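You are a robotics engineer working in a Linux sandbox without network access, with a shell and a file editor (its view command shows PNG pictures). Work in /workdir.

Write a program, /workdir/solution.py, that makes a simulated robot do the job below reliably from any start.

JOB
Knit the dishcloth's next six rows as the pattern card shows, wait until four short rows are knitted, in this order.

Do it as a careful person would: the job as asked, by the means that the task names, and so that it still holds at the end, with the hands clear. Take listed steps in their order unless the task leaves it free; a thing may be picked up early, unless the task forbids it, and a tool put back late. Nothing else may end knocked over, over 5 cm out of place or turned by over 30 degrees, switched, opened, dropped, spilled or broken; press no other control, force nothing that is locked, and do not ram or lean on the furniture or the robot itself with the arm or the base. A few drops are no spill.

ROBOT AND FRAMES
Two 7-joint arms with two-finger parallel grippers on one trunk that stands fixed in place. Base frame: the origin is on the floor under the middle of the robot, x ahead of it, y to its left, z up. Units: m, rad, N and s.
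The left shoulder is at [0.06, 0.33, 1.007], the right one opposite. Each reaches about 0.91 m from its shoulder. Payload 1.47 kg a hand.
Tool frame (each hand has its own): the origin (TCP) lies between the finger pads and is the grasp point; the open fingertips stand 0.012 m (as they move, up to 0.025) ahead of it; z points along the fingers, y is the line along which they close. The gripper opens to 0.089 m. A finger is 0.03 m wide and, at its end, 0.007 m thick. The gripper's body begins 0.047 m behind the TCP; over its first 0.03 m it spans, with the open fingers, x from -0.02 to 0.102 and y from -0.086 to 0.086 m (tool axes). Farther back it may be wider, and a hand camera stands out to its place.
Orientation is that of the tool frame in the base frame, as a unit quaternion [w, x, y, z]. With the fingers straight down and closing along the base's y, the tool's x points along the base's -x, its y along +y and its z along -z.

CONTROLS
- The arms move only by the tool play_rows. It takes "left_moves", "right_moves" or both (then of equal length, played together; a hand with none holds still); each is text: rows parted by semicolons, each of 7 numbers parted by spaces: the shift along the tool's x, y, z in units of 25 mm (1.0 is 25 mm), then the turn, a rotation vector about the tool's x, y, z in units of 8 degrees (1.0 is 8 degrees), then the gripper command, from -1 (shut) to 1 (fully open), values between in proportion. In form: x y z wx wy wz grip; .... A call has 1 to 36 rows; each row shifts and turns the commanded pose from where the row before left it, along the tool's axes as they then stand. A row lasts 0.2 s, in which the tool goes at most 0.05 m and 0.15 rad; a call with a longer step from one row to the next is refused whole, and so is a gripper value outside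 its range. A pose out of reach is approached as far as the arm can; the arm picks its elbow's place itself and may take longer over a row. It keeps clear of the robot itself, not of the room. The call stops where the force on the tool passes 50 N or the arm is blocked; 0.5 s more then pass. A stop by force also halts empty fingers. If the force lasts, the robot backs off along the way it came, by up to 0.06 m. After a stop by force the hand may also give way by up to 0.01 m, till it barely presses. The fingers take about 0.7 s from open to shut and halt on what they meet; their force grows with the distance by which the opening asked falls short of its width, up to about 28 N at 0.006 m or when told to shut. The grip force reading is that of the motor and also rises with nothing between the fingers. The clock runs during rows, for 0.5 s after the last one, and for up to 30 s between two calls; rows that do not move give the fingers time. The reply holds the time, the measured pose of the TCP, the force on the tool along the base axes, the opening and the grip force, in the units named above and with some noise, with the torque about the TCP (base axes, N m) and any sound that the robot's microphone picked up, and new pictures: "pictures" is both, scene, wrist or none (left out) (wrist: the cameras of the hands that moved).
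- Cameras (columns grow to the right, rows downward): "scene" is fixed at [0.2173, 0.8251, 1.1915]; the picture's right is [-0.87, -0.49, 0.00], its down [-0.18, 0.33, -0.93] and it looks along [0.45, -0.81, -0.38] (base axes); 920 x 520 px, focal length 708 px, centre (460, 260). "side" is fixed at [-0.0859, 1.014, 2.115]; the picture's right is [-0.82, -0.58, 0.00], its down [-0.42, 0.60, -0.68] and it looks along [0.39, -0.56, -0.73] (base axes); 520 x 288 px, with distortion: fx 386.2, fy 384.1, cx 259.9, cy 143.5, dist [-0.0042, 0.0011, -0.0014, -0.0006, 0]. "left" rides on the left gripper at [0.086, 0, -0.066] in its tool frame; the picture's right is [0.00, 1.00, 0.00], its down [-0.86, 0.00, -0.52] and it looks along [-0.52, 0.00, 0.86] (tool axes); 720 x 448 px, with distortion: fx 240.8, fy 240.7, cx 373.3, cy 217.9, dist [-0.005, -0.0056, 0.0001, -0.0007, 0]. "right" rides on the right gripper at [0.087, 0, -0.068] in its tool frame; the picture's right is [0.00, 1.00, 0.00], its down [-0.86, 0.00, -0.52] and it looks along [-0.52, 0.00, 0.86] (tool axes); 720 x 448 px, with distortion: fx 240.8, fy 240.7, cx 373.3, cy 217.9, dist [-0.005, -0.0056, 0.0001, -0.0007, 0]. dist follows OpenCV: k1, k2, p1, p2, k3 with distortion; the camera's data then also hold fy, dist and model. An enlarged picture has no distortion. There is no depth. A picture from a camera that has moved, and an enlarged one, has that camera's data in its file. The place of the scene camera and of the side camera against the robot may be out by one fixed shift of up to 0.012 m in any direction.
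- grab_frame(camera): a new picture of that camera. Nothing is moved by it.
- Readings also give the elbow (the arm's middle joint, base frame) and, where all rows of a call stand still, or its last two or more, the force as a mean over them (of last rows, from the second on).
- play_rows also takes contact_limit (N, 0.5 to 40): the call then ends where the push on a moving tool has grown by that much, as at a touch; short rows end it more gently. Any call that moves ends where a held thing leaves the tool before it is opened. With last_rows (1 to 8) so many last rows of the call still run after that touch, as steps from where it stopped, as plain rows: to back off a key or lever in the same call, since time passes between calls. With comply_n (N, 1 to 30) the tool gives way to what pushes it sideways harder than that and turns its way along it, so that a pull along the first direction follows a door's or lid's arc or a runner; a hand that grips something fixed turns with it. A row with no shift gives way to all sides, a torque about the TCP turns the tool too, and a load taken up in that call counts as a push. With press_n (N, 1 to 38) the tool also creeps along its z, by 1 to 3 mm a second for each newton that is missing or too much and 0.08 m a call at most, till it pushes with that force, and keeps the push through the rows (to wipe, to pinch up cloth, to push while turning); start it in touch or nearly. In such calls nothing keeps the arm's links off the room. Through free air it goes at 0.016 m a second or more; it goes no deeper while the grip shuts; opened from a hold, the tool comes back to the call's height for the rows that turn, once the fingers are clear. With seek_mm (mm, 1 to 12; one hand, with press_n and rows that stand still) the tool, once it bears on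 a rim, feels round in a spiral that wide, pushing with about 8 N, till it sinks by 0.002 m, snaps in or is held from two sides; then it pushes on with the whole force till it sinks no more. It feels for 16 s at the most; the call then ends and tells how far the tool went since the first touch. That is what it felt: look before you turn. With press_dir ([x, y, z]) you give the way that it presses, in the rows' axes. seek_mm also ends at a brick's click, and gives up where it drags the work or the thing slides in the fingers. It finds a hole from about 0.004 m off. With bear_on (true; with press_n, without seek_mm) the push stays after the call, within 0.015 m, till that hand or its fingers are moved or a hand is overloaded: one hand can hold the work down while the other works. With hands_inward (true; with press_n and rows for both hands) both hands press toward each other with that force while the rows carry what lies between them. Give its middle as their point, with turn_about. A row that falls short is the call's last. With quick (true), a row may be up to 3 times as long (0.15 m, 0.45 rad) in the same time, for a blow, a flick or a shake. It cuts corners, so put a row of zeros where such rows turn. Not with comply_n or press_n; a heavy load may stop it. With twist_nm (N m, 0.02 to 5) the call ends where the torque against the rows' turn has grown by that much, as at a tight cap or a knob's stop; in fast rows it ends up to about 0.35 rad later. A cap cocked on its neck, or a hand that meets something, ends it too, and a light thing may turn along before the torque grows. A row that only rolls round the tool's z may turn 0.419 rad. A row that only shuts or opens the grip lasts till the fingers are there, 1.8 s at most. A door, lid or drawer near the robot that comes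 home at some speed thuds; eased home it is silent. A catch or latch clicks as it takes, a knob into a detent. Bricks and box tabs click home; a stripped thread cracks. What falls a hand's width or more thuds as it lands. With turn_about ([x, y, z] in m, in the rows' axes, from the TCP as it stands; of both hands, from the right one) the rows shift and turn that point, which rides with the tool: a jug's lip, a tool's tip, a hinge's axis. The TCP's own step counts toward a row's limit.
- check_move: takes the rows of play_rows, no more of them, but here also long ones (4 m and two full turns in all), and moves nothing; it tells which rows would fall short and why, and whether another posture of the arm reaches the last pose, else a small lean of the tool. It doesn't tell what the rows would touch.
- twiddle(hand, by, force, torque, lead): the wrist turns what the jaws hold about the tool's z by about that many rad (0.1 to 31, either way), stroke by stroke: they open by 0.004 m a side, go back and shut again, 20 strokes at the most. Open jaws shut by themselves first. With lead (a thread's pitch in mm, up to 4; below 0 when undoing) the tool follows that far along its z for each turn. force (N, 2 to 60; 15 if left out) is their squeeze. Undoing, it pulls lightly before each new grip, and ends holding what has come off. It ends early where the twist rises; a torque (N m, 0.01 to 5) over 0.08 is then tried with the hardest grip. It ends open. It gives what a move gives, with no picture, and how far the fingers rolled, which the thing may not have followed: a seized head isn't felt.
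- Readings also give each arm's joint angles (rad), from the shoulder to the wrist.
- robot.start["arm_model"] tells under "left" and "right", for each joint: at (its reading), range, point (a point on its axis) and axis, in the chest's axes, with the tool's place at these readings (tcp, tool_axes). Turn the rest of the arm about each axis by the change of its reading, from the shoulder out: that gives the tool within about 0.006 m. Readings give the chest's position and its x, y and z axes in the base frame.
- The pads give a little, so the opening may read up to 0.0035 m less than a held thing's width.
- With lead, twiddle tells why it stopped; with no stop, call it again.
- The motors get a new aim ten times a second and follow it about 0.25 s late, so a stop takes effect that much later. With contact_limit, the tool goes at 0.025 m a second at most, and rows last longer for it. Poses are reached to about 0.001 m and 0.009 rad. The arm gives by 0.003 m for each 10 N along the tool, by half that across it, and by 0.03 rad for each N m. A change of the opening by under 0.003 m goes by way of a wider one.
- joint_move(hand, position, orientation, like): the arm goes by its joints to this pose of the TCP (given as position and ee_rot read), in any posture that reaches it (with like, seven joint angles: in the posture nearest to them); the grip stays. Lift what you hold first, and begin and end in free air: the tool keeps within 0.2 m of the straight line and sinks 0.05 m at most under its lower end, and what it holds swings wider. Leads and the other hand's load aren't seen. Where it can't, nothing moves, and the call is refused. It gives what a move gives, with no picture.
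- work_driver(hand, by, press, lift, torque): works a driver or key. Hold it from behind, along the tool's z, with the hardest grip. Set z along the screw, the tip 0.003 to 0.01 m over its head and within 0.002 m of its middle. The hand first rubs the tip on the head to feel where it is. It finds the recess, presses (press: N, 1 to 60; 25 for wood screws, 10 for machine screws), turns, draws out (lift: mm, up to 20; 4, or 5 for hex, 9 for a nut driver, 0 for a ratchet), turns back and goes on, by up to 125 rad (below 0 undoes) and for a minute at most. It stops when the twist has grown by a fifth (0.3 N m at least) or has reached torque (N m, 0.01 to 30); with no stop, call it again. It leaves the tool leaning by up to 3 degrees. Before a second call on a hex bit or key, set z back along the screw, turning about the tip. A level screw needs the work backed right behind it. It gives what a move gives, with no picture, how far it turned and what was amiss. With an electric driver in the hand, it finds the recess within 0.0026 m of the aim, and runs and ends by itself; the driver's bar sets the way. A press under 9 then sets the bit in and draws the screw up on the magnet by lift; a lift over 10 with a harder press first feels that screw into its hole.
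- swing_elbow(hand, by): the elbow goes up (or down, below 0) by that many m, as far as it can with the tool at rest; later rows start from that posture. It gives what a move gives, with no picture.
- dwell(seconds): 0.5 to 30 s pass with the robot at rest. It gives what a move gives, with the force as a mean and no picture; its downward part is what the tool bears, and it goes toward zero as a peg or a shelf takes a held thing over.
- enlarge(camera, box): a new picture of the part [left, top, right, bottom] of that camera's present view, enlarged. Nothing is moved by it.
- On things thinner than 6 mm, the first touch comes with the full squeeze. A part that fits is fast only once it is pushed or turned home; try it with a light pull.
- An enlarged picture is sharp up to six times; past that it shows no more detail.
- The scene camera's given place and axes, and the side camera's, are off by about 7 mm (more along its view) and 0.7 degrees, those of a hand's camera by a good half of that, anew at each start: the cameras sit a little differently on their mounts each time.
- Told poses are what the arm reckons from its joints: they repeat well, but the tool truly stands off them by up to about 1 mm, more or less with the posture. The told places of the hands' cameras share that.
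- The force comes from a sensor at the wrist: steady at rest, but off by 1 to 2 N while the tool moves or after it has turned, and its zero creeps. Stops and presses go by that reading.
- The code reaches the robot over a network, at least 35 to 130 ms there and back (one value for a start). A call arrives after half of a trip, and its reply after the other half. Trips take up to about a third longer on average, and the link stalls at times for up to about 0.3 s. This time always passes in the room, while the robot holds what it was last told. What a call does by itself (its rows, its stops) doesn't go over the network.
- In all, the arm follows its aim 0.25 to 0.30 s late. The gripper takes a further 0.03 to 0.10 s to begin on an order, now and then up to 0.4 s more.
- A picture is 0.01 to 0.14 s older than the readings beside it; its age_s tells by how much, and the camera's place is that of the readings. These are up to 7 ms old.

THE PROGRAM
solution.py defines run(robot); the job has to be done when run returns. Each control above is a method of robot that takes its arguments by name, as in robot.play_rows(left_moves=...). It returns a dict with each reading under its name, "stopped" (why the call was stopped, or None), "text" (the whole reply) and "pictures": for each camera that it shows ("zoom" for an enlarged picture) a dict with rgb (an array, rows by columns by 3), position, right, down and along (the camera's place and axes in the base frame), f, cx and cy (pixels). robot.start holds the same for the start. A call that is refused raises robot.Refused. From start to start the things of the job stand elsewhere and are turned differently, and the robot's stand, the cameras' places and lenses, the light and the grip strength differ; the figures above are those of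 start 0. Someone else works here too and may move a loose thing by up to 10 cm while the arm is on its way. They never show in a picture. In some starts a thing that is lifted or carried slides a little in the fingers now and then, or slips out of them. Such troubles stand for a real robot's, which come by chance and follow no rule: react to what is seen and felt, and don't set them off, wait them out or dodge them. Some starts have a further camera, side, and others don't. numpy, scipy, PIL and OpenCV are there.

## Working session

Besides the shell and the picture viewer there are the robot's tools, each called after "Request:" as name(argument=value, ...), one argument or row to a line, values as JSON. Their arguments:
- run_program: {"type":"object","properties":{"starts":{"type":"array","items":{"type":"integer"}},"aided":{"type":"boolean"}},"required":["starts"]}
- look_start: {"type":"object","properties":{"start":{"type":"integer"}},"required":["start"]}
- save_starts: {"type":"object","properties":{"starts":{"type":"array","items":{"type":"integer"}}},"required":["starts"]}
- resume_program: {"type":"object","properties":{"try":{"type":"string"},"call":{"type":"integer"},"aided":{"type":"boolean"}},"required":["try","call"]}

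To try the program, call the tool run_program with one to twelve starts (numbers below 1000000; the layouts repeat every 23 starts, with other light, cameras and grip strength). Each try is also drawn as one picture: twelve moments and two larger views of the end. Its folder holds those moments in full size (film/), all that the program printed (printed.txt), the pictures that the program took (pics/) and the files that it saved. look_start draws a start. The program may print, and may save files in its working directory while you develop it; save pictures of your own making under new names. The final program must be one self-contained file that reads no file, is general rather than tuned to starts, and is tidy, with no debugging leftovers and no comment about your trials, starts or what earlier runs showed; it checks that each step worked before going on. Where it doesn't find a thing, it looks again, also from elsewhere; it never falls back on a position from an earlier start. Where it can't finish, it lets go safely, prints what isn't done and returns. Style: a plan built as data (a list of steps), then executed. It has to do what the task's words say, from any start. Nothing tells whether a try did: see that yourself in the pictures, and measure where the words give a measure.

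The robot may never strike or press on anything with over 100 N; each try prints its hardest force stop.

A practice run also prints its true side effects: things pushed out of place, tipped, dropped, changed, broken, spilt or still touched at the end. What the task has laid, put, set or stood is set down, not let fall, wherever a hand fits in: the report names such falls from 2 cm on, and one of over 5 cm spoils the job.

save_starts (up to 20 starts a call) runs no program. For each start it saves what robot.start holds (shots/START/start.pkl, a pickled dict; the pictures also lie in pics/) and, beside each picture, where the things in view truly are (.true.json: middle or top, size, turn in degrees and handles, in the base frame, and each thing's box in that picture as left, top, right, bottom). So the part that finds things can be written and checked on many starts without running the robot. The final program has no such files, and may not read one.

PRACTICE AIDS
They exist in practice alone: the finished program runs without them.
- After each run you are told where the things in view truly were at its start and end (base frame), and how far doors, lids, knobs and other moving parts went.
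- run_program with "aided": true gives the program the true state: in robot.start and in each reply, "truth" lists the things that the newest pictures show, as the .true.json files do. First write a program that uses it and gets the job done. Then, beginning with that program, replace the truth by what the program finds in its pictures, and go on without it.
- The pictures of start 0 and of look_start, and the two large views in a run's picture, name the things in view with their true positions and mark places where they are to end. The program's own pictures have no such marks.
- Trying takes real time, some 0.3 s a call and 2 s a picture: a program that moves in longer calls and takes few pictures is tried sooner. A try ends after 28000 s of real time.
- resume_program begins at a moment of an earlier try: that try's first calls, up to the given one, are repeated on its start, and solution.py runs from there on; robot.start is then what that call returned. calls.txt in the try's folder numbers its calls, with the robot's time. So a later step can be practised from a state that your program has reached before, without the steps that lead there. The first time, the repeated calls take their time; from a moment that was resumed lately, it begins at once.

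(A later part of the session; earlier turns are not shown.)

View /workdir/pics/a.png

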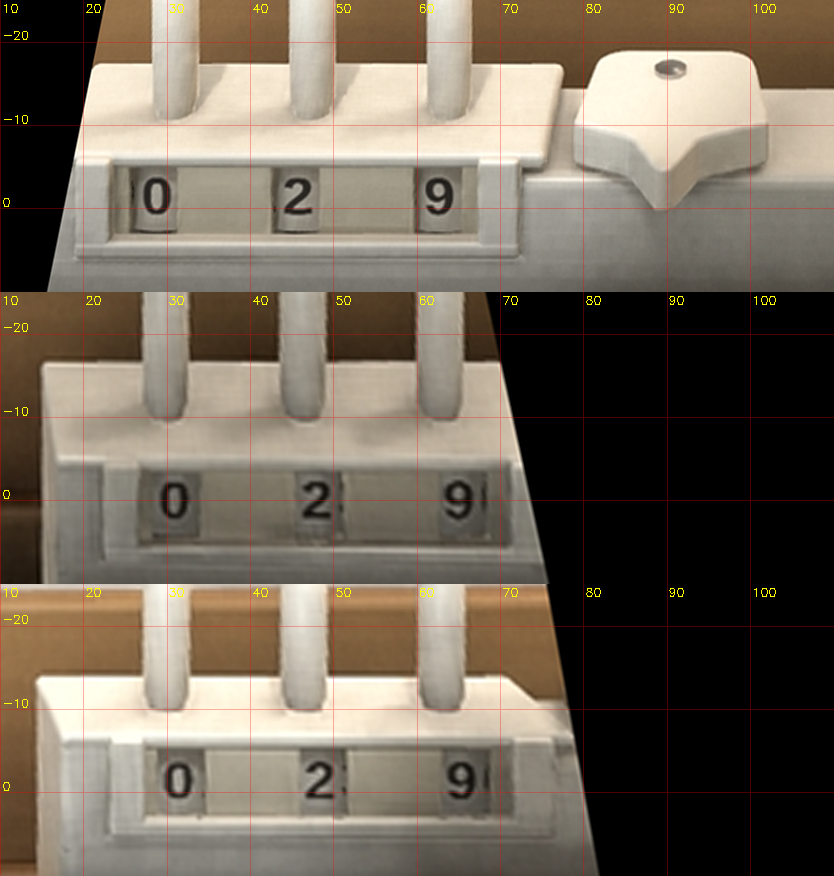

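```bash
cd /workdir && ls . dev runs shots && cat dev/lib.py dev/geo.py dev/e6.py
```

```text
.:
dev
pics
runs
shots
solution.py
start0

dev:
e1.py
e2.py
e3.py
e4.py
e5.py
e6.py
e7.py
fit1.py
fit2.py
fit3.py
geo.py
kin.py
lib.py
mont.py
r3.npy

runs:
002_start3
003_start3
004_start3
005_start3
006_start3
007_start3
008_start3
009_start3
010_start3

shots:
0
1
10
11
2
3
4
5
6
7
8
9
import numpy as np, json, pickle
from scipy.spatial.transform import Rotation as Rot
def quat2R(q): return Rot.from_quat([q[1],q[2],q[3],q[0]]).as_matrix()
def R2quat(R):
    q=Rot.from_matrix(R).as_quat(); return [q[3],q[0],q[1],q[2]]
DOWN=np.array([[-1.,0,0],[0,1,0],[0,0,-1]])
def rot(ax,deg): return Rot.from_euler(ax,deg,degrees=True).as_matrix()
def ori(yaw=0,lean=0,side=0):
    # lean>0: fingers point away from robot ; side>0: fingers point to +y
    return rot('x',side)@rot('y',-lean)@rot('z',yaw)@DOWN
class Dev:
    def __init__(s,robot):
        s.r=robot; s.st=dict(robot.start)
        s.grip={h:min(1,max(-1,s.st[h+'_opening']/0.0888*2-1)) for h in('left','right')}
    def pose(s,h): return np.array(s.st[h+'_position']),quat2R(s.st[h+'_ee_rot'])
    def rows(s,h,pts,step=0.04,turn=0.13,hold=0):
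        if not hasattr(s,'cmd'): s.cmd={}
        p,R=s.cmd.get(h) or s.pose(h); out=[]
        for (q,Q,g) in pts:
            q=p if q is None else np.array(q,float); Q=R if Q is None else Q
            if g is not None: s.grip[h]=g
            rv=Rot.from_matrix(R.T@Q).as_rotvec()
            n=max(1,int(np.ceil(max(np.linalg.norm(q-p)/step,np.linalg.norm(rv)/turn))))
            d=(q-p)/n; dR=Rot.from_rotvec(rv/n).as_matrix()
            for i in range(n):
                out.append(list(R.T@d/0.025)+list(np.degrees(rv/n)/8)+[s.grip[h]]); R=R@dR
            p=q
        s.end=(p,R)
        out+=[[0]*6+[s.grip[h]]]*hold
        return out
    def txt(s,rows): return '; '.join(' '.join('%.5f'%v for v in r) for r in rows)
    def go(s,h,p=None,R=None,g=None,step=0.04,hold=0,quiet=False,**kw):
        return s.path(h,[(p,R,g)],step,hold,quiet,**kw)
    def path(s,h,pts,step=0.04,hold=0,quiet=False,**kw):
        rows=s.rows(h,pts,step,hold=hold)
        for i in range(0,len(rows),36):
            r=s.r.play_rows(**{h+'_moves':s.txt(rows[i:i+36])},**kw); s.st.update(r)
            if r['stopped']: break
        s.cmd[h]=s.pose(h) if r['stopped'] or np.linalg.norm(s.pose(h)[0]-s.end[0])>0.008 else s.end
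        if not quiet: print(h,'t=%.1f'%r['time'],'aim',None if pts[-1][0] is None else np.round(pts[-1][0],4),'at',r[h+'_position'],'F',r[h+'_contact_force'],'open',r[h+'_opening'],r[h+'_grip_force'],'stop',(r['stopped'] or '')[:70],[l for l in r['text'].split('\n') if 'sound' in l or 'heard' in l])
        return r
    def check(s,h,pts):
        g=dict(s.grip); rows=s.rows(h,pts,step=0.1,turn=0.4); s.grip=g
        return s.r.check_move(**{h+'_moves':s.txt(rows)})['text']
    def zoom_at(s,cam,P,half):
        if cam in('left','right'):
            p,R=s.pose(cam); c0=s.cam0(cam); pos=p+R@c0[0]; A=R@c0[1]; c=c0[2]
        else:
            c=s.fixed(cam); pos=c['position']; A=np.array([c['right'],c['down'],c['along']]).T
        v=A.T@(np.array(P)-pos); u=c['cx']+c['f']*v[0]/v[2]; w=c['cy']+c['f']*v[1]/v[2]
        H,W=c['rgb'].shape[:2]
        hw=min(W/2,max(W/12,c['f']*half/v[2])); hh=hw*H/W
        u=np.clip(u,hw,W-hw); w=np.clip(w,hh,H-hh)
        return s.r.enlarge(camera=cam,box=[int(u-hw),int(w-hh),int(u+hw),int(w+hh)])
    def fixed(s,cam):
        if not hasattr(s,'_f'): s._f={}
        if cam not in s._f:
            s._f[cam]=s.r.start['pictures'][cam] if cam in s.r.start.get('pictures',{}) else s.r.grab_frame(camera=cam)['pictures'][cam]
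        return s._f[cam]
    def cam0(s,cam):
        if not hasattr(s,'_c'): s._c={}
        if cam not in s._c:
            if cam in s.r.start.get('pictures',{}):
                c=s.r.start['pictures'][cam]; p=np.array(s.r.start[cam+'_position']); R=quat2R(s.r.start[cam+'_ee_rot'])
            else:
                c=s.r.grab_frame(camera=cam)['pictures'][cam]; p,R=s.pose(cam)
            s._c[cam]=(R.T@(c['position']-p),R.T@np.array([c['right'],c['down'],c['along']]).T,c)
        return s._c[cam]
def show_truth(r):
    T=r.get('truth') or []
    print('  truth:',[(t['name'].replace(' needle',''),t.get('now')) for t in T if 'now' in t and not('needle' in t['name'] and t['now']==0)])
import numpy as np, json, cv2
from scipy.spatial.transform import Rotation as Rot
from scipy.optimize import least_squares
from scipy import ndimage as ndi
def load(path):
    c=json.load(open(path+'.json')); c['rgb']=cv2.imread(path+'.png')[:,:,::-1].copy()
    for k in('position','right','down','along'): c[k]=np.array(c[k])
    return c
def axes(c):
    A=np.array([c['right'],c['down'],c['along']]).T
    u,_,vt=np.linalg.svd(A); return u@vt
def corr(c,e):
    A=axes(c); d=dict(c); d['position']=c['position']+A@e[:3]; A=A@Rot.from_rotvec(e[3:]).as_matrix()
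    d['right'],d['down'],d['along']=A.T; return d
def proj(c,P):
    v=(np.asarray(P)-c['position'])@axes(c)
    return np.stack([c['cx']+c['f']*v[...,0]/v[...,2],c['cy']+c.get('fy',c['f'])*v[...,1]/v[...,2]],-1)
def ray(c,uv):
    uv=np.asarray(uv,float)
    d=np.stack([(uv[...,0]-c['cx'])/c['f'],(uv[...,1]-c['cy'])/c.get('fy',c['f']),np.ones(uv.shape[:-1])],-1)@axes(c).T
    return d/np.linalg.norm(d,axis=-1,keepdims=True)
def onplane(c,uv,k,val):
    d=ray(c,uv); return c['position']+d*((val-c['position'][k])/d[...,k])[...,None]
def tri(obs):
    A=np.zeros((3,3)); b=np.zeros(3)
    for c,uv in obs:
        d=ray(c,uv); M=np.eye(3)-np.outer(d,d); A+=M; b+=M@c['position']
    P=np.linalg.solve(A,b); return P,[round(float(np.linalg.norm(proj(c,P)-uv)),1) for c,uv in obs]
def teal(rgb):
    f=cv2.GaussianBlur(rgb.astype(np.float32),(0,0),0.8)
    return (np.minimum(f[...,1],f[...,2])-f[...,0])/(f.max(-1)+10)
def blobs(c):
    m=(teal(c['rgb'])>0.12).astype(np.uint8); m=cv2.morphologyEx(m,cv2.MORPH_CLOSE,np.ones((2,2)),anchor=(0,0)) if False else m
    m=ndi.binary_fill_holes(m).astype(np.uint8)
    n,l,s,ce=cv2.connectedComponentsWithStats(m)
    return np.array([ce[i] for i in range(1,n) if 25<s[i,4]<900])
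def rect(c,O,U,V,ur,vr,res,grid=10):
    us=np.arange(ur[0],ur[1],res); vs=np.arange(vr[0],vr[1],res)
    P=np.array(O)+us[None,:,None]*1e-3*np.array(U)+vs[:,None,None]*1e-3*np.array(V)
    uv=proj(c,P).astype(np.float32)
    im=cv2.remap(c['rgb'],uv[...,0],uv[...,1],cv2.INTER_CUBIC)[:,:,::-1].copy()
    o=im.copy()
    for u in range(int(np.ceil(ur[0]/grid))*grid,int(ur[1]),grid):
        x=int(round((u-ur[0])/res)); cv2.line(o,(x,0),(x,len(vs)),(0,0,255),1)
    for v in range(int(np.ceil(vr[0]/grid))*grid,int(vr[1]),grid):
        y=int(round((v-vr[0])/res)); cv2.line(o,(0,y),(len(us),y),(0,0,255),1)
    im=cv2.addWeighted(im,0.7,o,0.3,0)
    for u in range(int(np.ceil(ur[0]/grid))*grid,int(ur[1]),grid):
        cv2.putText(im,str(u),(int((u-ur[0])/res)+2,12),0,0.4,(0,255,255),1)
    for v in range(int(np.ceil(vr[0]/grid))*grid,int(vr[1]),grid):
        cv2.putText(im,str(v),(2,int((v-vr[0])/res)-2),0,0.4,(0,255,255),1)
    return im
def run(robot):
    d=Dev(robot)
    M=np.array([t for t in robot.start['truth'] if t['name']=='knitting machine'][0]['centre']); M[2]=0
    LOW=np.array([0.015,0,0.025]); UP=np.array([-0.015,0,0.025])
    def at(p,R,c=LOW): return M+p-R@c
    def comb(): d.zoom_at('scene',M+[-0.07,0.04,0.75],0.13)
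    h='left'
    d.go('right',M+[-0.22,-0.3,0.98],ori(),g=-1)
    R=rot('z',20)@ori(0,28)
    d.path(h,[(M+[-0.2,0.03,0.95],ori(),-1),(at([-0.08,0.03,0.85],R),R,None),(at([0.053,0.094,0.825],R),R,None)])
    r=d.go(h,at([0.053,0.094,0.7975],R),R,step=0.002,contact_limit=3)
    r=d.go(h,at([-0.004,0.094,0.7975],R),R,step=0.002,contact_limit=5,pictures='both'); show_truth(r); print(r['left_joint angles'])
    d.path(h,[(at([0.008,0.094,0.80],R),R,None),(at([0.008,0.094,0.84],R),R,None)])
    R=rot('z',90)@ori(0,30)
    yw=0.276-0.092
    r=d.go(h,at([-0.001,yw-0.04,0.84],R,UP),R,g=-0.5,hold=2,pictures='both'); print(r['left_joint angles'])
    r=d.go(h,at([-0.001,yw-0.005,0.822],R,UP),R,step=0.003,contact_limit=3,pictures='wrist')
    d.zoom_at('scene',M+[0.0,0.17,0.95],0.25)
    r=d.go(h,at([-0.024,yw-0.005,0.822],R,UP),R,step=0.001,contact_limit=8,pictures='wrist'); show_truth(r)
    d.zoom_at('left',M+[0.0,0.17,0.82],0.05)
    d.path(h,[(at([-0.014,yw-0.005,0.822],R,UP),R,None),(at([-0.014,yw-0.04,0.85],R,UP),R,None),(M+[-0.1,0.05,0.90],ori(45,10),-1),(M+[-0.2,0.1,0.92],ori(0,10),None)])
    R=ori(0,25,-20); C=np.array([0,-0.0065,0.025])
    r=d.path(h,[(at([-0.2,0.39,0.88],R,C),R,None),(at([-0.085,0.39,0.86],R,C),R,None),(at([-0.085,0.38,0.818],R,C),R,None)],pictures='both'); print(r['left_joint angles'])
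    for y in (0.24,0.18,0.14,0.10,0.06,0.02,-0.02,-0.06,-0.12,-0.18):
        r=d.go(h,at([-0.085,y+0.092,0.818],R,C),R,step=0.01,contact_limit=35); print('   ',r['left_ft_torque'])
        if r['stopped']: break
    r=d.path(h,[(at([-0.085,y+0.11,0.86],R,C),R,None),(M+[-0.2,0.1,0.92],ori(0,20),None)],pictures='both'); show_truth(r)
    d.zoom_at('left',M+[-0.05,0.05,0.79],0.12); comb()
```

```bash
cd /workdir && cat dev/fit1.py dev/kin.py dev/mont.py; ls runs/*
```

```text
import sys; sys.path.insert(0,'dev')
from geo import *
cs=[load('runs/004_start3/pics/%03d_zoom'%i) for i in (19,22,24,26,29,32,35)]
def model(p):
    xa,ym,z,B=p[:4]; P=[]
    for n in range(-9,1): P.append([xa,ym+(n-.5)*.0065,z])
    for n in range(11,15): P.append([xa-.0695,ym+(n-.5)*.0065,z])
    P.append([xa-B,ym+14.5*.0065,z])
    for n in range(16,21): P.append([xa,ym+(n-.5)*.0065,z])
    return np.array(P)
bl=[blobs(c) for c in cs]
obs=[]
for k,c in enumerate(cs):
    best=(-1,)
    for z in np.arange(.79,.83,.001):
        Q=onplane(c,bl[k],2,z); M=model([0,0,z,.021])
        for q in Q:
            for j in (10,13,14):
                t=q-M[j]; D=np.linalg.norm((M+t)[:,None]-Q[None],axis=2)
                s=np.exp(-(D.min(1)/.002)**2).sum()
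                if s>best[0]: best=(s,z,t,D)
    print(k,best[:3]); D=best[3]
    obs+=[(k,j,bl[k][D[j].argmin()]) for j in range(len(D)) if D[j].min()<.0028]
p=np.r_[best[2][:2],best[1],.021,np.zeros(6)]
def res(p):
    M=model(p); cc=[corr(c,p[4:]) for c in cs]
    return np.r_[np.concatenate([proj(cc[k],M[j])-u for k,j,u in obs]),p[4:7]/.01,p[7:]/.02]
r=least_squares(res,p,loss='soft_l1',x_scale=1e-3); p=r.x; print(len(obs),np.round(p*1000,2).tolist(),np.sqrt(np.mean(r.fun**2)))
for k in range(len(cs)): print(k,np.round(r.fun[:-6].reshape(-1,2)[[o[0]==k for o in obs]].mean(0),2),np.round(r.fun[:-6].reshape(-1,2)[[o[0]==k for o in obs]].std(0),2))
np.save('dev/r3.npy',p)
cc=[corr(c,p[4:]) for c in cs]
O=[0.625,-0.05,p[2]]
a=rect(cc[1],O,[0,1,0],[1,0,0],(-40,200),(-30,100),0.25)
b=rect(cc[5],O,[0,1,0],[1,0,0],(-40,200),(-30,100),0.25)
c=corr(load('runs/004_start3/pics/033_zoom'),p[4:])
e=rect(c,[0.625,0.226-0.105,0.8],[1,0,0],[0,0,-1],(-40,104),(-50,10),0.15)
cv2.imwrite('pics/a.png',np.vstack([a,b,e]))
import pickle, numpy as np, sys
sys.path.insert(0,'/workdir/dev')
from lib import *
AM=pickle.load(open('/workdir/shots/0/start.pkl','rb'))['arm_model']
CH=np.array([0,0,1.007])
def fk(h,q):
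    m=AM[h]; R=np.eye(3); t=np.zeros(3); P=[];A=[]
    for i in range(7):
        p=R@np.array(m['point'][i])+t; a=R@np.array(m['axis'][i]); P.append(p+CH);A.append(a)
        D=Rot.from_rotvec(a/np.linalg.norm(a)*(q[i]-m['at'][i])).as_matrix(); R=D@R; t=D@(t-p)+p
    return R@np.array(m['tcp'])+t+CH, R@np.array(m['tool_axes']).T, np.array(P),np.array(A)
def ik(h,p,R,q0):
    q=np.array(q0,float); rg=np.array(AM[h]['range'])
    for it in range(150):
        x,Q,P,A=fk(h,q); e=np.r_[p-x,0.3*Rot.from_matrix(R@Q.T).as_rotvec()]
        if np.linalg.norm(e)<1e-4: break
        J=np.vstack([np.cross(A,x-P).T,0.3*A.T]); dq=J.T@np.linalg.solve(J@J.T+1e-4*np.eye(6),e)
        q=np.clip(q+dq*min(1,0.2/abs(dq).max()),rg[:,0],rg[:,1])
    return q,np.linalg.norm(e)
def boxd(P,lo,hi): return np.linalg.norm(np.maximum(0,np.maximum(np.array(lo)-P,P-np.array(hi))),axis=1).min()
def segd(P,a,b):
    t=np.clip((P-a)@(b-a)/((b-a)@(b-a)),0,1); return np.linalg.norm(P-a-t[:,None]*(b-a),axis=1).min()
def clear(h,q,pts):
    x,Q,P,A=fk(h,q); L=(pts-x)@Q
    g=min(boxd(L,[-.016,-.02,-.03],[.016,.02,.025]),boxd(L,[-.02,-.06,-.077],[.02,.06,-.025]),boxd(L,[-.038,-.055,-.15],[.038,.055,-.077]),boxd(L,[-.056,-.02,-.125],[0,.02,-.08]),boxd(L,[0,-.018,-.13],[.11,.018,-.05]))
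    w=min(segd(pts,P[6],P[6]-0.1*Q[:,2])-.042,segd(pts,P[5],P[6]-0.08*Q[:,2])-.05,segd(pts,P[5]-.045*A[5],P[5]+.045*A[5])-.045,segd(pts,P[5],P[3])-.065)
    return round(g*1000),round(w*1000)
def line(a,b): return np.linspace(a,b,80)
def yarn(M,yc): return M+line([-0.095,yc,0.835],[-0.045,0.083,1.215])
def mast(M): return M+np.vstack([line([.091,.083,.8],[.091,.083,1.19]),line([.091,.083,1.19],[-0.045,0.083,1.215])])
LAY=[(.675,-.05),(.575,0),(.625,.1),(.575,-.1),(.575,.05),(.675,.05),(.675,.1),(.675,-.1),(.525,0),(.725,0)]
def test(name,h,p,R,c,yc,lay=LAY):
    out=[]
    for xy in lay:
        M=np.array([*xy,0]); q0=[0.6,0.2,-0.2,1.8,0,1.0,-2.2] if h=='left' else [0.6,0.2,-0.2,1.8,0,1.0,-2.2]
        q,e=ik(h,M+p-R@c,R,q0)
        out.append('X' if e>1e-3 else (*clear(h,q,yarn(M,yc)),min(clear(h,q,mast(M))),q))
    ok=[o for o in out if o!='X']; Q=np.array([o[3] for o in ok])
    print(name,'unreach',[xy for xy,o in zip(lay,out) if o=='X'],'yarn grip/wrist, mast',np.min([o[:3] for o in ok],0),'\n      q',np.round(Q.min(0),1),np.round(Q.max(0),1))
if __name__=='__main__':
    LOW=np.array([0.015,0,0.025]); UP=np.array([-0.015,0,0.025])
    for yaw in (0,20):
      for x in (.053,0): test(f'L15 yaw{yaw} x{x}','left',[x,.094,.798],rot('z',yaw)@ori(0,28),LOW,.276)
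    test('L3','left',[.053,.018,.798],ori(0,28),LOW,.276)
    for yaw in (90,75): test(f'lever{yaw}','left',[-.01,.179,.822],rot('z',yaw)@ori(0,30),UP,.276)
    for s in (10,20):
      for y in (.276,-.18):
        test(f'pushL s{s} y{y}','left',[-.085,y+.092,.818],ori(0,25,-s),np.array([0,-.0065,.025]),y)
        test(f'pushR s{s} y{y}','right',[-.085,y-.092,.818],ori(0,25,s),np.array([0,.0065,.025]),y)
import sys
from PIL import Image
out=sys.argv[1]; cols=int(sys.argv[2]); sc=float(sys.argv[3]); fs=sys.argv[4:]
ims=[Image.open(f).convert('RGB') for f in fs]
w=max(i.width for i in ims); h=max(i.height for i in ims)
W=Image.new('RGB',(w*cols,h*((len(ims)+cols-1)//cols)))
for k,i in enumerate(ims): W.paste(i,((k%cols)*w,(k//cols)*h))
W.resize((int(W.width*sc),int(W.height*sc)),Image.LANCZOS).save(out)
runs/002_start3:
calls.txt
film
film.png
pics
printed.txt
solution.py

runs/003_start3:
calls.txt
film
film.png
pics
printed.txt
solution.py

runs/004_start3:
calls.txt
film
film.png
pics
printed.txt
solution.py

runs/005_start3:
calls.txt
film
film.png
pics
printed.txt
solution.py

runs/006_start3:
calls.txt
film
film.png
pics
printed.txt
solution.py

runs/007_start3:
calls.txt
film
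film.png
pics
printed.txt
solution.py

runs/008_start3:
calls.txt
film
film.png
pics
printed.txt
solution.py

runs/009_start3:
calls.txt
film
film.png
pics
printed.txt
solution.py

runs/010_start3:
calls.txt
film
film.png
pics
printed.txt
solution.py
```

```bash
cd /workdir && cat runs/009_start3/printed.txt; cat dev/e7.py; cat runs/010_start3/printed.txt; cat dev/fit2.py dev/fit3.py; ls runs/009_start3/pics runs/010_start3/pics | grep png
```

```text
right t=1.6 aim [ 0.405 -0.35   0.98 ] at [0.4052, -0.3497, 0.9802] F [-0.1, 0.4, 0.3] open 0.0 22.5 stop  []
left t=5.1 aim [0.6794 0.0445 0.8541] at [0.6791, 0.0457, 0.854] F [-0.1, -0.5, 0.5] open 0.0 22.7 stop  []
left t=8.5 aim [0.6794 0.0445 0.8266] at [0.6796, 0.0453, 0.8267] F [0.1, -0.2, -0.1] open 0.0 22.8 stop  []
left t=14.9 aim [0.6224 0.0445 0.8266] at [0.6251, 0.0473, 0.8307] F [2.3, 1.0, 2.3] open 0.0 23.0 stop  []
  truth: [('fifteenth left', 0.0695), ('fourteenth left', 0.0695), ('thirteenth left', 0.0695), ('twelfth left', 0.0695), ('eleventh left', 0.0695), ('tenth left', 0.0695), ('ninth left', 0.0695), ('eighth left', 0.0695), ('seventh left', 0.0695), ('sixth left', 0.0695)]
[0.78, 0.553, -0.271, 1.834, -0.506, 0.517, -1.806]
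left t=15.9 aim [0.6344 0.0445 0.8691] at [0.6341, 0.0463, 0.8704] F [-0.3, 0.5, 0.1] open 0.0 22.6 stop  []
left t=18.9 aim [0.624  0.0685 0.8542] at [0.6238, 0.0697, 0.8556] F [-0.1, -4.0, 0.7] open 0.0221 0.0 stop  []
[0.805, 0.937, -0.387, 1.051, -0.138, 1.468, -1.019]
left t=22.4 aim [0.624  0.1035 0.8362] at [0.6239, 0.1052, 0.8373] F [-0.1, 0.2, 0.0] open 0.0221 0.0 stop  []
left t=27.8 aim [0.601  0.1035 0.8362] at [0.6028, 0.1054, 0.838] F [5.7, -0.3, 0.0] open 0.0228 2.6 stop  ['heard: click']
  truth: [('right hold lever', 0.013), ('right slip lever', 0.0), ('fifteenth left', 0.0695)]
left t=32.2 aim [0.425 0.05  0.92 ] at [0.424, 0.0512, 0.9214] F [0.1, 5.7, -1.7] open 0.0 23.0 stop  []
left t=35.4 aim [0.5294 0.3439 0.8371] at [0.5292, 0.346, 0.8387] F [-0.1, 4.4, -1.7] open 0.0 22.6 stop  []
[1.515, -0.667, -1.801, 2.513, -0.827, 0.223, -2.719]
left t=37.9 aim [0.5294 0.2959 0.8371] at [0.5287, 0.2994, 0.8389] F [0.2, 3.4, 0.4] open 0.0 23.1 stop  []
    [0.01, -0.03, -0.02]
left t=40.9 aim [0.5294 0.2359 0.8371] at [0.5292, 0.2398, 0.8386] F [1.0, 3.0, 0.3] open 0.0 22.7 stop  []
    [0.09, 0.06, -0.01]
left t=43.1 aim [0.5294 0.1959 0.8371] at [0.5293, 0.2008, 0.8387] F [-0.3, 4.4, 1.1] open 0.0 22.9 stop  []
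    [0.1, -0.03, -0.02]
left t=45.3 aim [0.5294 0.1559 0.8371] at [0.5293, 0.1605, 0.8387] F [-1.1, 4.6, 1.4] open 0.0 22.7 stop  []
    [0.1, 0.01, -0.01]
left t=47.5 aim [0.5294 0.1159 0.8371] at [0.5296, 0.1215, 0.8385] F [0.9, 4.9, 1.1] open 0.0 22.6 stop  []
    [0.1, 0.01, -0.01]
left t=49.7 aim [0.5294 0.0759 0.8371] at [0.5297, 0.0813, 0.8387] F [-0.5, 5.6, 1.0] open 0.0 22.1 stop  []
    [0.12, -0.02, -0.02]
left t=51.9 aim [0.5294 0.0359 0.8371] at [0.5298, 0.0417, 0.8386] F [-0.5, 6.1, 1.7] open 0.0 22.7 stop  []
    [0.09, 0.03, -0.05]
left t=54.1 aim [ 0.5294 -0.0041  0.8371] at [0.5299, 0.0004, 0.8387] F [0.4, 3.1, 0.7] open 0.0 22.8 stop  []
    [0.07, -0.03, 0.01]
left t=57.1 aim [ 0.5294 -0.0641  0.8371] at [0.53, -0.0602, 0.839] F [0.3, 2.9, 1.1] open 0.0 22.7 stop  []
    [0.09, 0.01, 0.02]
left t=60.1 aim [ 0.5294 -0.1241  0.8371] at [0.5301, -0.1208, 0.8389] F [-0.1, 2.9, 0.7] open 0.0 23.4 stop  []
    [0.07, -0.02, 0.0]
left t=62.1 aim [0.425 0.05  0.92 ] at [0.4241, 0.0511, 0.9211] F [0.8, 0.2, 0.3] open 0.0 22.9 stop  []
  truth: [('fourteenth left', 0.0221), ('thirteenth left', 0.0221), ('twelfth left', 0.0221), ('eleventh left', 0.0221), ('tenth left', 0.0221), ('ninth left', 0.0221), ('eighth left', 0.0221), ('seventh left', 0.0221), ('sixth left', 0.0221), ('fifth left', 0.0221), ('fourth left', 0.0221), ('third left', 0.0221), ('second left', 0.0221)]
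def run(robot):
    d=Dev(robot)
    M=np.array([0.625,-0.05,0])
    LOW=np.array([0.015,0,0.025]); UP=np.array([-0.015,0,0.025])
    def at(p,R,c=LOW): return M+p-R@c
    h='left'
    d.go('right',M+[-0.3,-0.3,1.05],ori(),g=-1)
    R=ori(0,28)
    d.path(h,[(M+[-0.2,0.03,0.95],ori(),-1),(at([-0.08,0.01,0.85],R),R,None),(at([0.05,0.01,0.83],R),R,None)])
    for k,(dy,hold) in enumerate([(0,2),(0,4),(.0005,0),(.001,0),(.001,3),(.0005,0),(0,0),(0,3),(.004,3),(0,3),(.004,3),(0,3)]):
        r=d.go(h,at([0.05,0.01+dy,0.83],R),R,hold=hold,quiet=True)
        print(k,dy,hold,np.round(1000*(np.array(r[h+'_position'])-at([0.05,0.01+dy,0.83],R)),1),np.round(1000*Rot.from_matrix(quat2R(r[h+'_ee_rot'])@R.T).as_rotvec(),0))
    print(r[h+'_ee_rot'])
    print(d.check(h,[(at([0.4,0.01,0.83],R),R,None)]))
    d.path(h,[(at([-0.17,0.05,0.9],R),R,None),(M+[-0.17,0.238,0.91],R,None)])
    d.zoom_at('scene',M+[-0.08,0.23,0.95],0.25)
    d.go(h,M+[-0.09,0.238,0.91],R,step=0.004,contact_limit=3,pictures='wrist')
    d.zoom_at('scene',M+[-0.08,0.23,0.95],0.25)
    d.go(h,M+[-0.07,0.238,0.91],R,step=0.004,contact_limit=3,pictures='wrist')
    d.zoom_at('scene',M+[-0.08,0.23,0.95],0.25)
right t=1.8 aim [ 0.325 -0.35   1.05 ] at [0.3247, -0.3498, 1.0492] F [-0.2, 0.2, -0.4] open 0.0 22.5 stop  []
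left t=5.8 aim [ 0.6765 -0.04    0.8591] at [0.676, -0.0403, 0.8604] F [0.2, 0.7, 0.3] open 0.0 22.7 stop  []
0 0 2 [ 0.2  0.9 -0.3] [ 4. -0.  1.]
1 0 4 [ 0.1  0.7 -0.1] [ 4. -0.  1.]
2 0.0005 0 [ 0.1  0.2 -0.2] [ 2. -0. -1.]
3 0.001 0 [ 0.1 -0.3 -0.1] [ 4. -0.  1.]
4 0.001 3 [ 0.1 -0.3 -0.1] [ 2. -0. -1.]
5 0.0005 0 [ 0.1  0.2 -0.2] [ 4. -0.  1.]
6 0 0 [ 0.1  0.7 -0.1] [ 2. -0. -1.]
7 0 3 [ 0.1  0.8 -0.1] [ 4. -0.  1.]
8 0.004 3 [ 0.1  0.6 -0.2] [ 4. -0.  1.]
9 0 3 [-0.3  0.4 -0.3] [ 2. -0. -1.]
10 0.004 3 [-0.1  0.4 -0.2] [ 4. -0.  1.]
11 0 3 [ 0.1  0.5 -0.4] [ 2. -0. -1.]
[0.242, 0.001, 0.97, 0.001]
left hand would fall short: row 2, 3, 4 (row 2: the arm is stretched; short by 0.061 m and 0.0 rad; no clear posture reaches the last pose from here)
left t=23.8 aim [0.455 0.188 0.91 ] at [0.4547, 0.1888, 0.9095] F [-0.4, 0.6, 0.3] open 0.0 22.5 stop  []
left t=28.7 aim [0.535 0.188 0.91 ] at [0.5354, 0.1882, 0.9103] F [0.0, -0.2, 0.1] open 0.0 22.8 stop  []
left t=30.4 aim [0.555 0.188 0.91 ] at [0.5548, 0.1885, 0.9098] F [-0.3, -0.2, 0.1] open 0.0 22.7 stop  []
import sys; sys.path.insert(0,'dev')
from geo import *
def sc(s,M):
    c=load(f'shots/{s}/pics/000_scene'); c['position']=c['position']-np.array([*M,0]); return c
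c5,c7,c9=sc(5,(.575,.05)),sc(7,(.625,.05)),sc(9,(.625,-.05))
print('tip',tri([(c5,np.array([1406-920,1083-1040])),(c7,np.array([1414-920,66])),(c9,np.array([1373-920,564-520]))]))
print('mastbox',tri([(c5,np.array([1336-920,1087-1040])),(c7,np.array([1356-920,68])),(c9,np.array([1285-920,576-520]))]))
print('feeder',tri([(c5,np.array([1356-920,1350-1040])),(c7,np.array([1349-920,325])),(c9,np.array([1371-920,829-520]))]))
print('dial',tri([(c5,np.array([1321-920,1327-1040])),(c7,np.array([1318-920,298])),(c9,np.array([1328-920,815-520]))]))
p=np.load('dev/r3.npy')
c=corr(load('runs/003_start3/pics/003_zoom'),p[4:]); c['position']=c['position']-[.625,-.05,0]
c2=corr(load('runs/004_start3/pics/018_right'),p[4:]); c2['position']=c2['position']-[.625,-.05,0]
for z in (.815,.82,.825,.83): print('trip',onplane(c,np.array([1082-720,170]),2,z))
ims=[]
for i in (40,43):
    c=load('runs/004_start3/pics/%03d_zoom'%i)
    ims.append(rect(c,[.625,.226,.826],[0,1,0],[1,0,0],(-140,140),(-150,80),0.35,20))
cv2.imwrite('pics/a.png',np.hstack(ims))
import sys; sys.path.insert(0,'dev')
from geo import *
p=np.load('dev/r3.npy'); O=np.array([p[0]-.0695,p[1],p[2]])
def L(f):
    c=corr(load(f),p[4:]); c['position']=c['position']-O; return c
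a=L('runs/003_start3/pics/003_zoom'); b=L('runs/004_start3/pics/022_zoom'); c=L('runs/004_start3/pics/024_zoom')
for n,u,v,w in [('0',(667,173),(689-600,279),(1306-1200,252)),('2',(584,174),(654-600,280),(1272-1200,252)),('9',(500,175),(619-600,280),(1239-1200,252))]:
    P,e=tri([(a,np.array(u)),(b,np.array(v)*1.2),(c,np.array(w)*1.2)]); print(n,P,e)
ims=[rect(k,[P[0],0,0],[0,-1,0],[0,0,-1],(10,110),(-25,10),0.12) for k in (a,b,c)]
cv2.imwrite('pics/a.png',np.vstack(ims))
MS=[(.675,-.05),(.575,0),(.625,.1),(.625,-.05),(.575,-.1),(.575,.05),(.625,-.05),(.625,.05),(.675,-.05),(.625,-.05),(.675,.05),(.625,-.05)]
def blue(c):
    f=cv2.GaussianBlur(c['rgb'].astype(np.float32),(0,0),1.2); r,g,b=f.transpose(2,0,1)
    m=((b-r>0.3*b+6)&(b-g>0.13*b)&(g>r)).astype(np.uint8); m=cv2.morphologyEx(m,cv2.MORPH_CLOSE,np.ones((5,5)))
    n,l,s,ce=cv2.connectedComponentsWithStats(m)
    return [(ce[i],s[i,4],f[l==i].mean(0)) for i in range(1,n) if s[i,4]>25]
for s in range(12):
    l,r=load(f'shots/{s}/pics/000_left'),load(f'shots/{s}/pics/000_right'); out=[]
    for u,au,cu in blue(l):
        for v,av,cv in blue(r):
            P,e=tri([(l,u),(r,v)])
            if max(e)<8: out.append((np.round((P-[MS[s][0]-.002,MS[s][1],.804])*1000).tolist(),e,int(au),int(av),cu.round().tolist()))
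    print(s,len(blue(l)),len(blue(r)),out)
000_left.png
000_right.png
000_scene.png
000_side.png
005_left.png
005_scene.png
007_left.png
007_scene.png
008_left.png
009_zoom.png
010_left.png
012_zoom.png
014_left.png
014_scene.png
029_left.png
029_scene.png
030_zoom.png
031_zoom.png
000_left.png
000_right.png
000_scene.png
000_side.png
021_zoom.png
022_left.png
023_zoom.png
024_left.png
026_zoom.png
```

View /workdir/runs/009_start3/film.png

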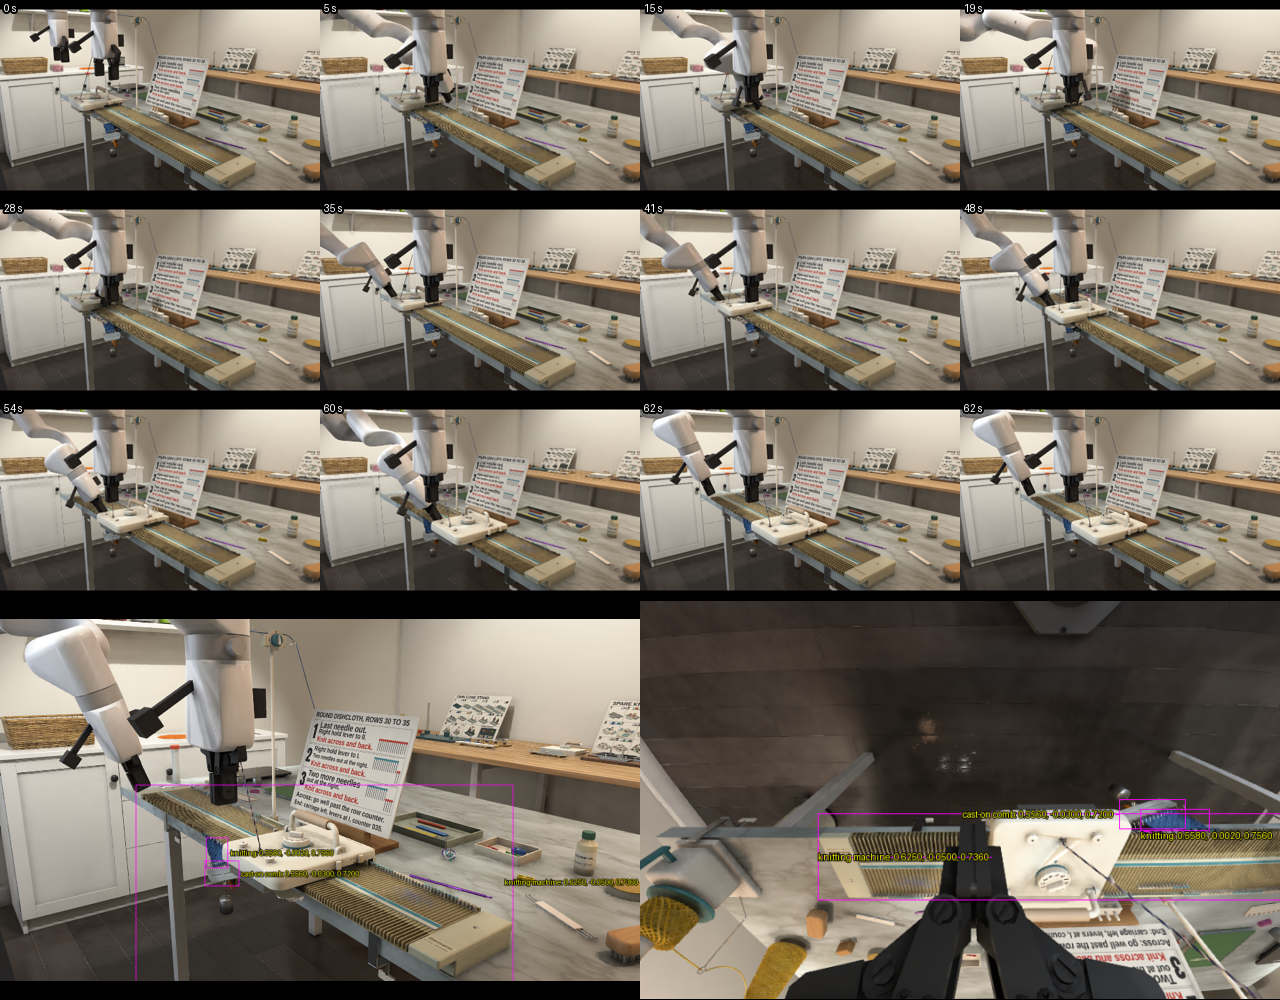

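```bash
cd /workdir && ls runs/002_start3/pics runs/003_start3/pics runs/004_start3/pics | grep png | tr '\n' ' '; python dev/mont.py pics/a.png 2 1 runs/004_start3/pics/022_zoom.png runs/004_start3/pics/032_zoom.png runs/009_start3/pics/005_left.png runs/009_start3/pics/012_zoom.png runs/009_start3/pics/030_zoom.png runs/009_start3/pics/031_zoom.png; cat shots/3/pics/000_scene.true.json | head -c 3000
```

```text
000_left.png 000_right.png 000_scene.png 000_side.png 001_zoom.png 002_zoom.png 003_zoom.png 004_zoom.png 005_zoom.png 006_zoom.png 000_left.png 000_right.png 000_scene.png 000_side.png 002_right.png 003_zoom.png 007_left.png 008_zoom.png 009_zoom.png 010_left.png 011_zoom.png 012_zoom.png 013_zoom.png 014_left.png 014_scene.png 015_zoom.png 016_zoom.png 018_zoom.png 000_left.png 000_right.png 000_scene.png 000_side.png 018_right.png 019_zoom.png 020_right.png 022_zoom.png 023_right.png 024_zoom.png 025_right.png 026_zoom.png 027_right.png 029_zoom.png 030_zoom.png 031_right.png 032_zoom.png 033_zoom.png 034_right.png 035_zoom.png 039_left.png 040_zoom.png 041_left.png 043_zoom.png 044_left.png 045_zoom.png {"time_s": 0.0, "things": [{"name": "knitting machine", "centre": [0.625, -0.05, 0.736], "size": [1.075, 0.153, 0.129], "yaw": -90.0, "tilt": 0, "foot_top_z": [0.671, 0.8], "box": [195, 238, 737, 520]}, {"name": "stitch dial", "centre": [0.601, 0.226, 0.834], "handles": [[0.601, 0.226, 0.845]], "moves": "turns", "axis": [0.0, 0.0, 1.0], "pivot": [0.601, 0.226, 0.83], "now": 120.0, "shut_open": [0.0, 240.0], "box": [258, 239, 289, 258]}, {"name": "carriage handle", "centre": [0.637, 0.226, 0.861], "handles": [[0.637, 0.226, 0.867]], "moves": "turns", "axis": [0.0, 1.0, 0.0], "pivot": [0.637, 0.226, 0.831], "now": 0.0, "shut_open": [0.0, 80.0], "box": [274, 219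, 315, 259]}, {"name": "carriage", "centre": [0.594, 0.226, 0.813], "handles": [[0.498, 0.226, 0.817]], "moves": "slides", "axis": [0.0, -1.0, 0.0], "now": -0.276, "shut_open": [-0.44, 0.44], "box": [198, 238, 354, 303]}, {"name": "twenty-fourth right needle", "centre": [0.656, -0.203, 0.795], "moves": "slides", "axis": [-1.0, 0.0, 0.0], "now": 0.0, "shut_open": [0.0, 0.07]}, {"name": "twenty-fifth right needle", "centre": [0.656, -0.209, 0.795], "moves": "slides", "axis": [-1.0, 0.0, 0.0], "now": 0.0, "shut_open": [0.0, 0.07]}, {"name": "twenty-third right needle", "centre": [0.656, -0.196, 0.795], "moves": "slides", "axis": [-1.0, 0.0, 0.0], "now": 0.0, "shut_open": [0.0, 0.07]}, {"name": "twenty-sixth right needle", "centre": [0.656, -0.216, 0.795], "moves": "slides", "axis": [-1.0, 0.0, 0.0], "now": 0.0, "shut_open": [0.0, 0.07]}, {"name": "twenty-second right needle", "centre": [0.656, -0.19, 0.795], "moves": "slides", "axis": [-1.0, 0.0, 0.0], "now": 0.0, "shut_open": [0.0, 0.07]}, {"name": "twenty-seventh right needle", "centre": [0.656, -0.222, 0.795], "moves": "slides", "axis": [-1.0, 0.0, 0.0], "now": 0.0, "shut_open": [0.0, 0.07]}, {"name": "twenty-first right needle", "centre": [0.656, -0.183, 0.795], "moves": "slides", "axis": [-1.0, 0.0, 0.0], "now": 0.0, "shut_open": [0.0, 0.07]}, {"name": "twenty-eighth right needle", "centre": [0.656, -0.229, 0.795], "moves": "slides", "axis": [-1.0, 0.0, 0.0], "now": 0.0, "shut_open": [0.0, 0.07]}, {"name": "twentieth right needle", "centre": [0.656, -0.177, 0.795], "moves": "slides", "axis": [-1.0, 0.0, 0.0], "now": 0.0, "shut_open": [0.0, 0.07]}, {"name": "twenty-ninth right needle", "centre": [0.656, -0.235, 0.795], "moves": "slides", "axis": [-1.0, 0.0, 0.0], "now": 0.0, "shut_open": [0.0, 0.07]}, {"name": "nineteenth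 right needle", "centre": [0.656, -0.17, 0.795], "moves": "slides", "axis": [-1.0, 0.0, 0.0], "now": 0.0, "shut_open": [0.0, 0.07]}, {"name": "thirtieth right needle", "centre": [0.656, -0.242, 0.795], "moves": "slides", "axis": [-1.0, 0.0, 0.0], "now": 0.0, "shut_open": [0.0, 0.07]}]}
```

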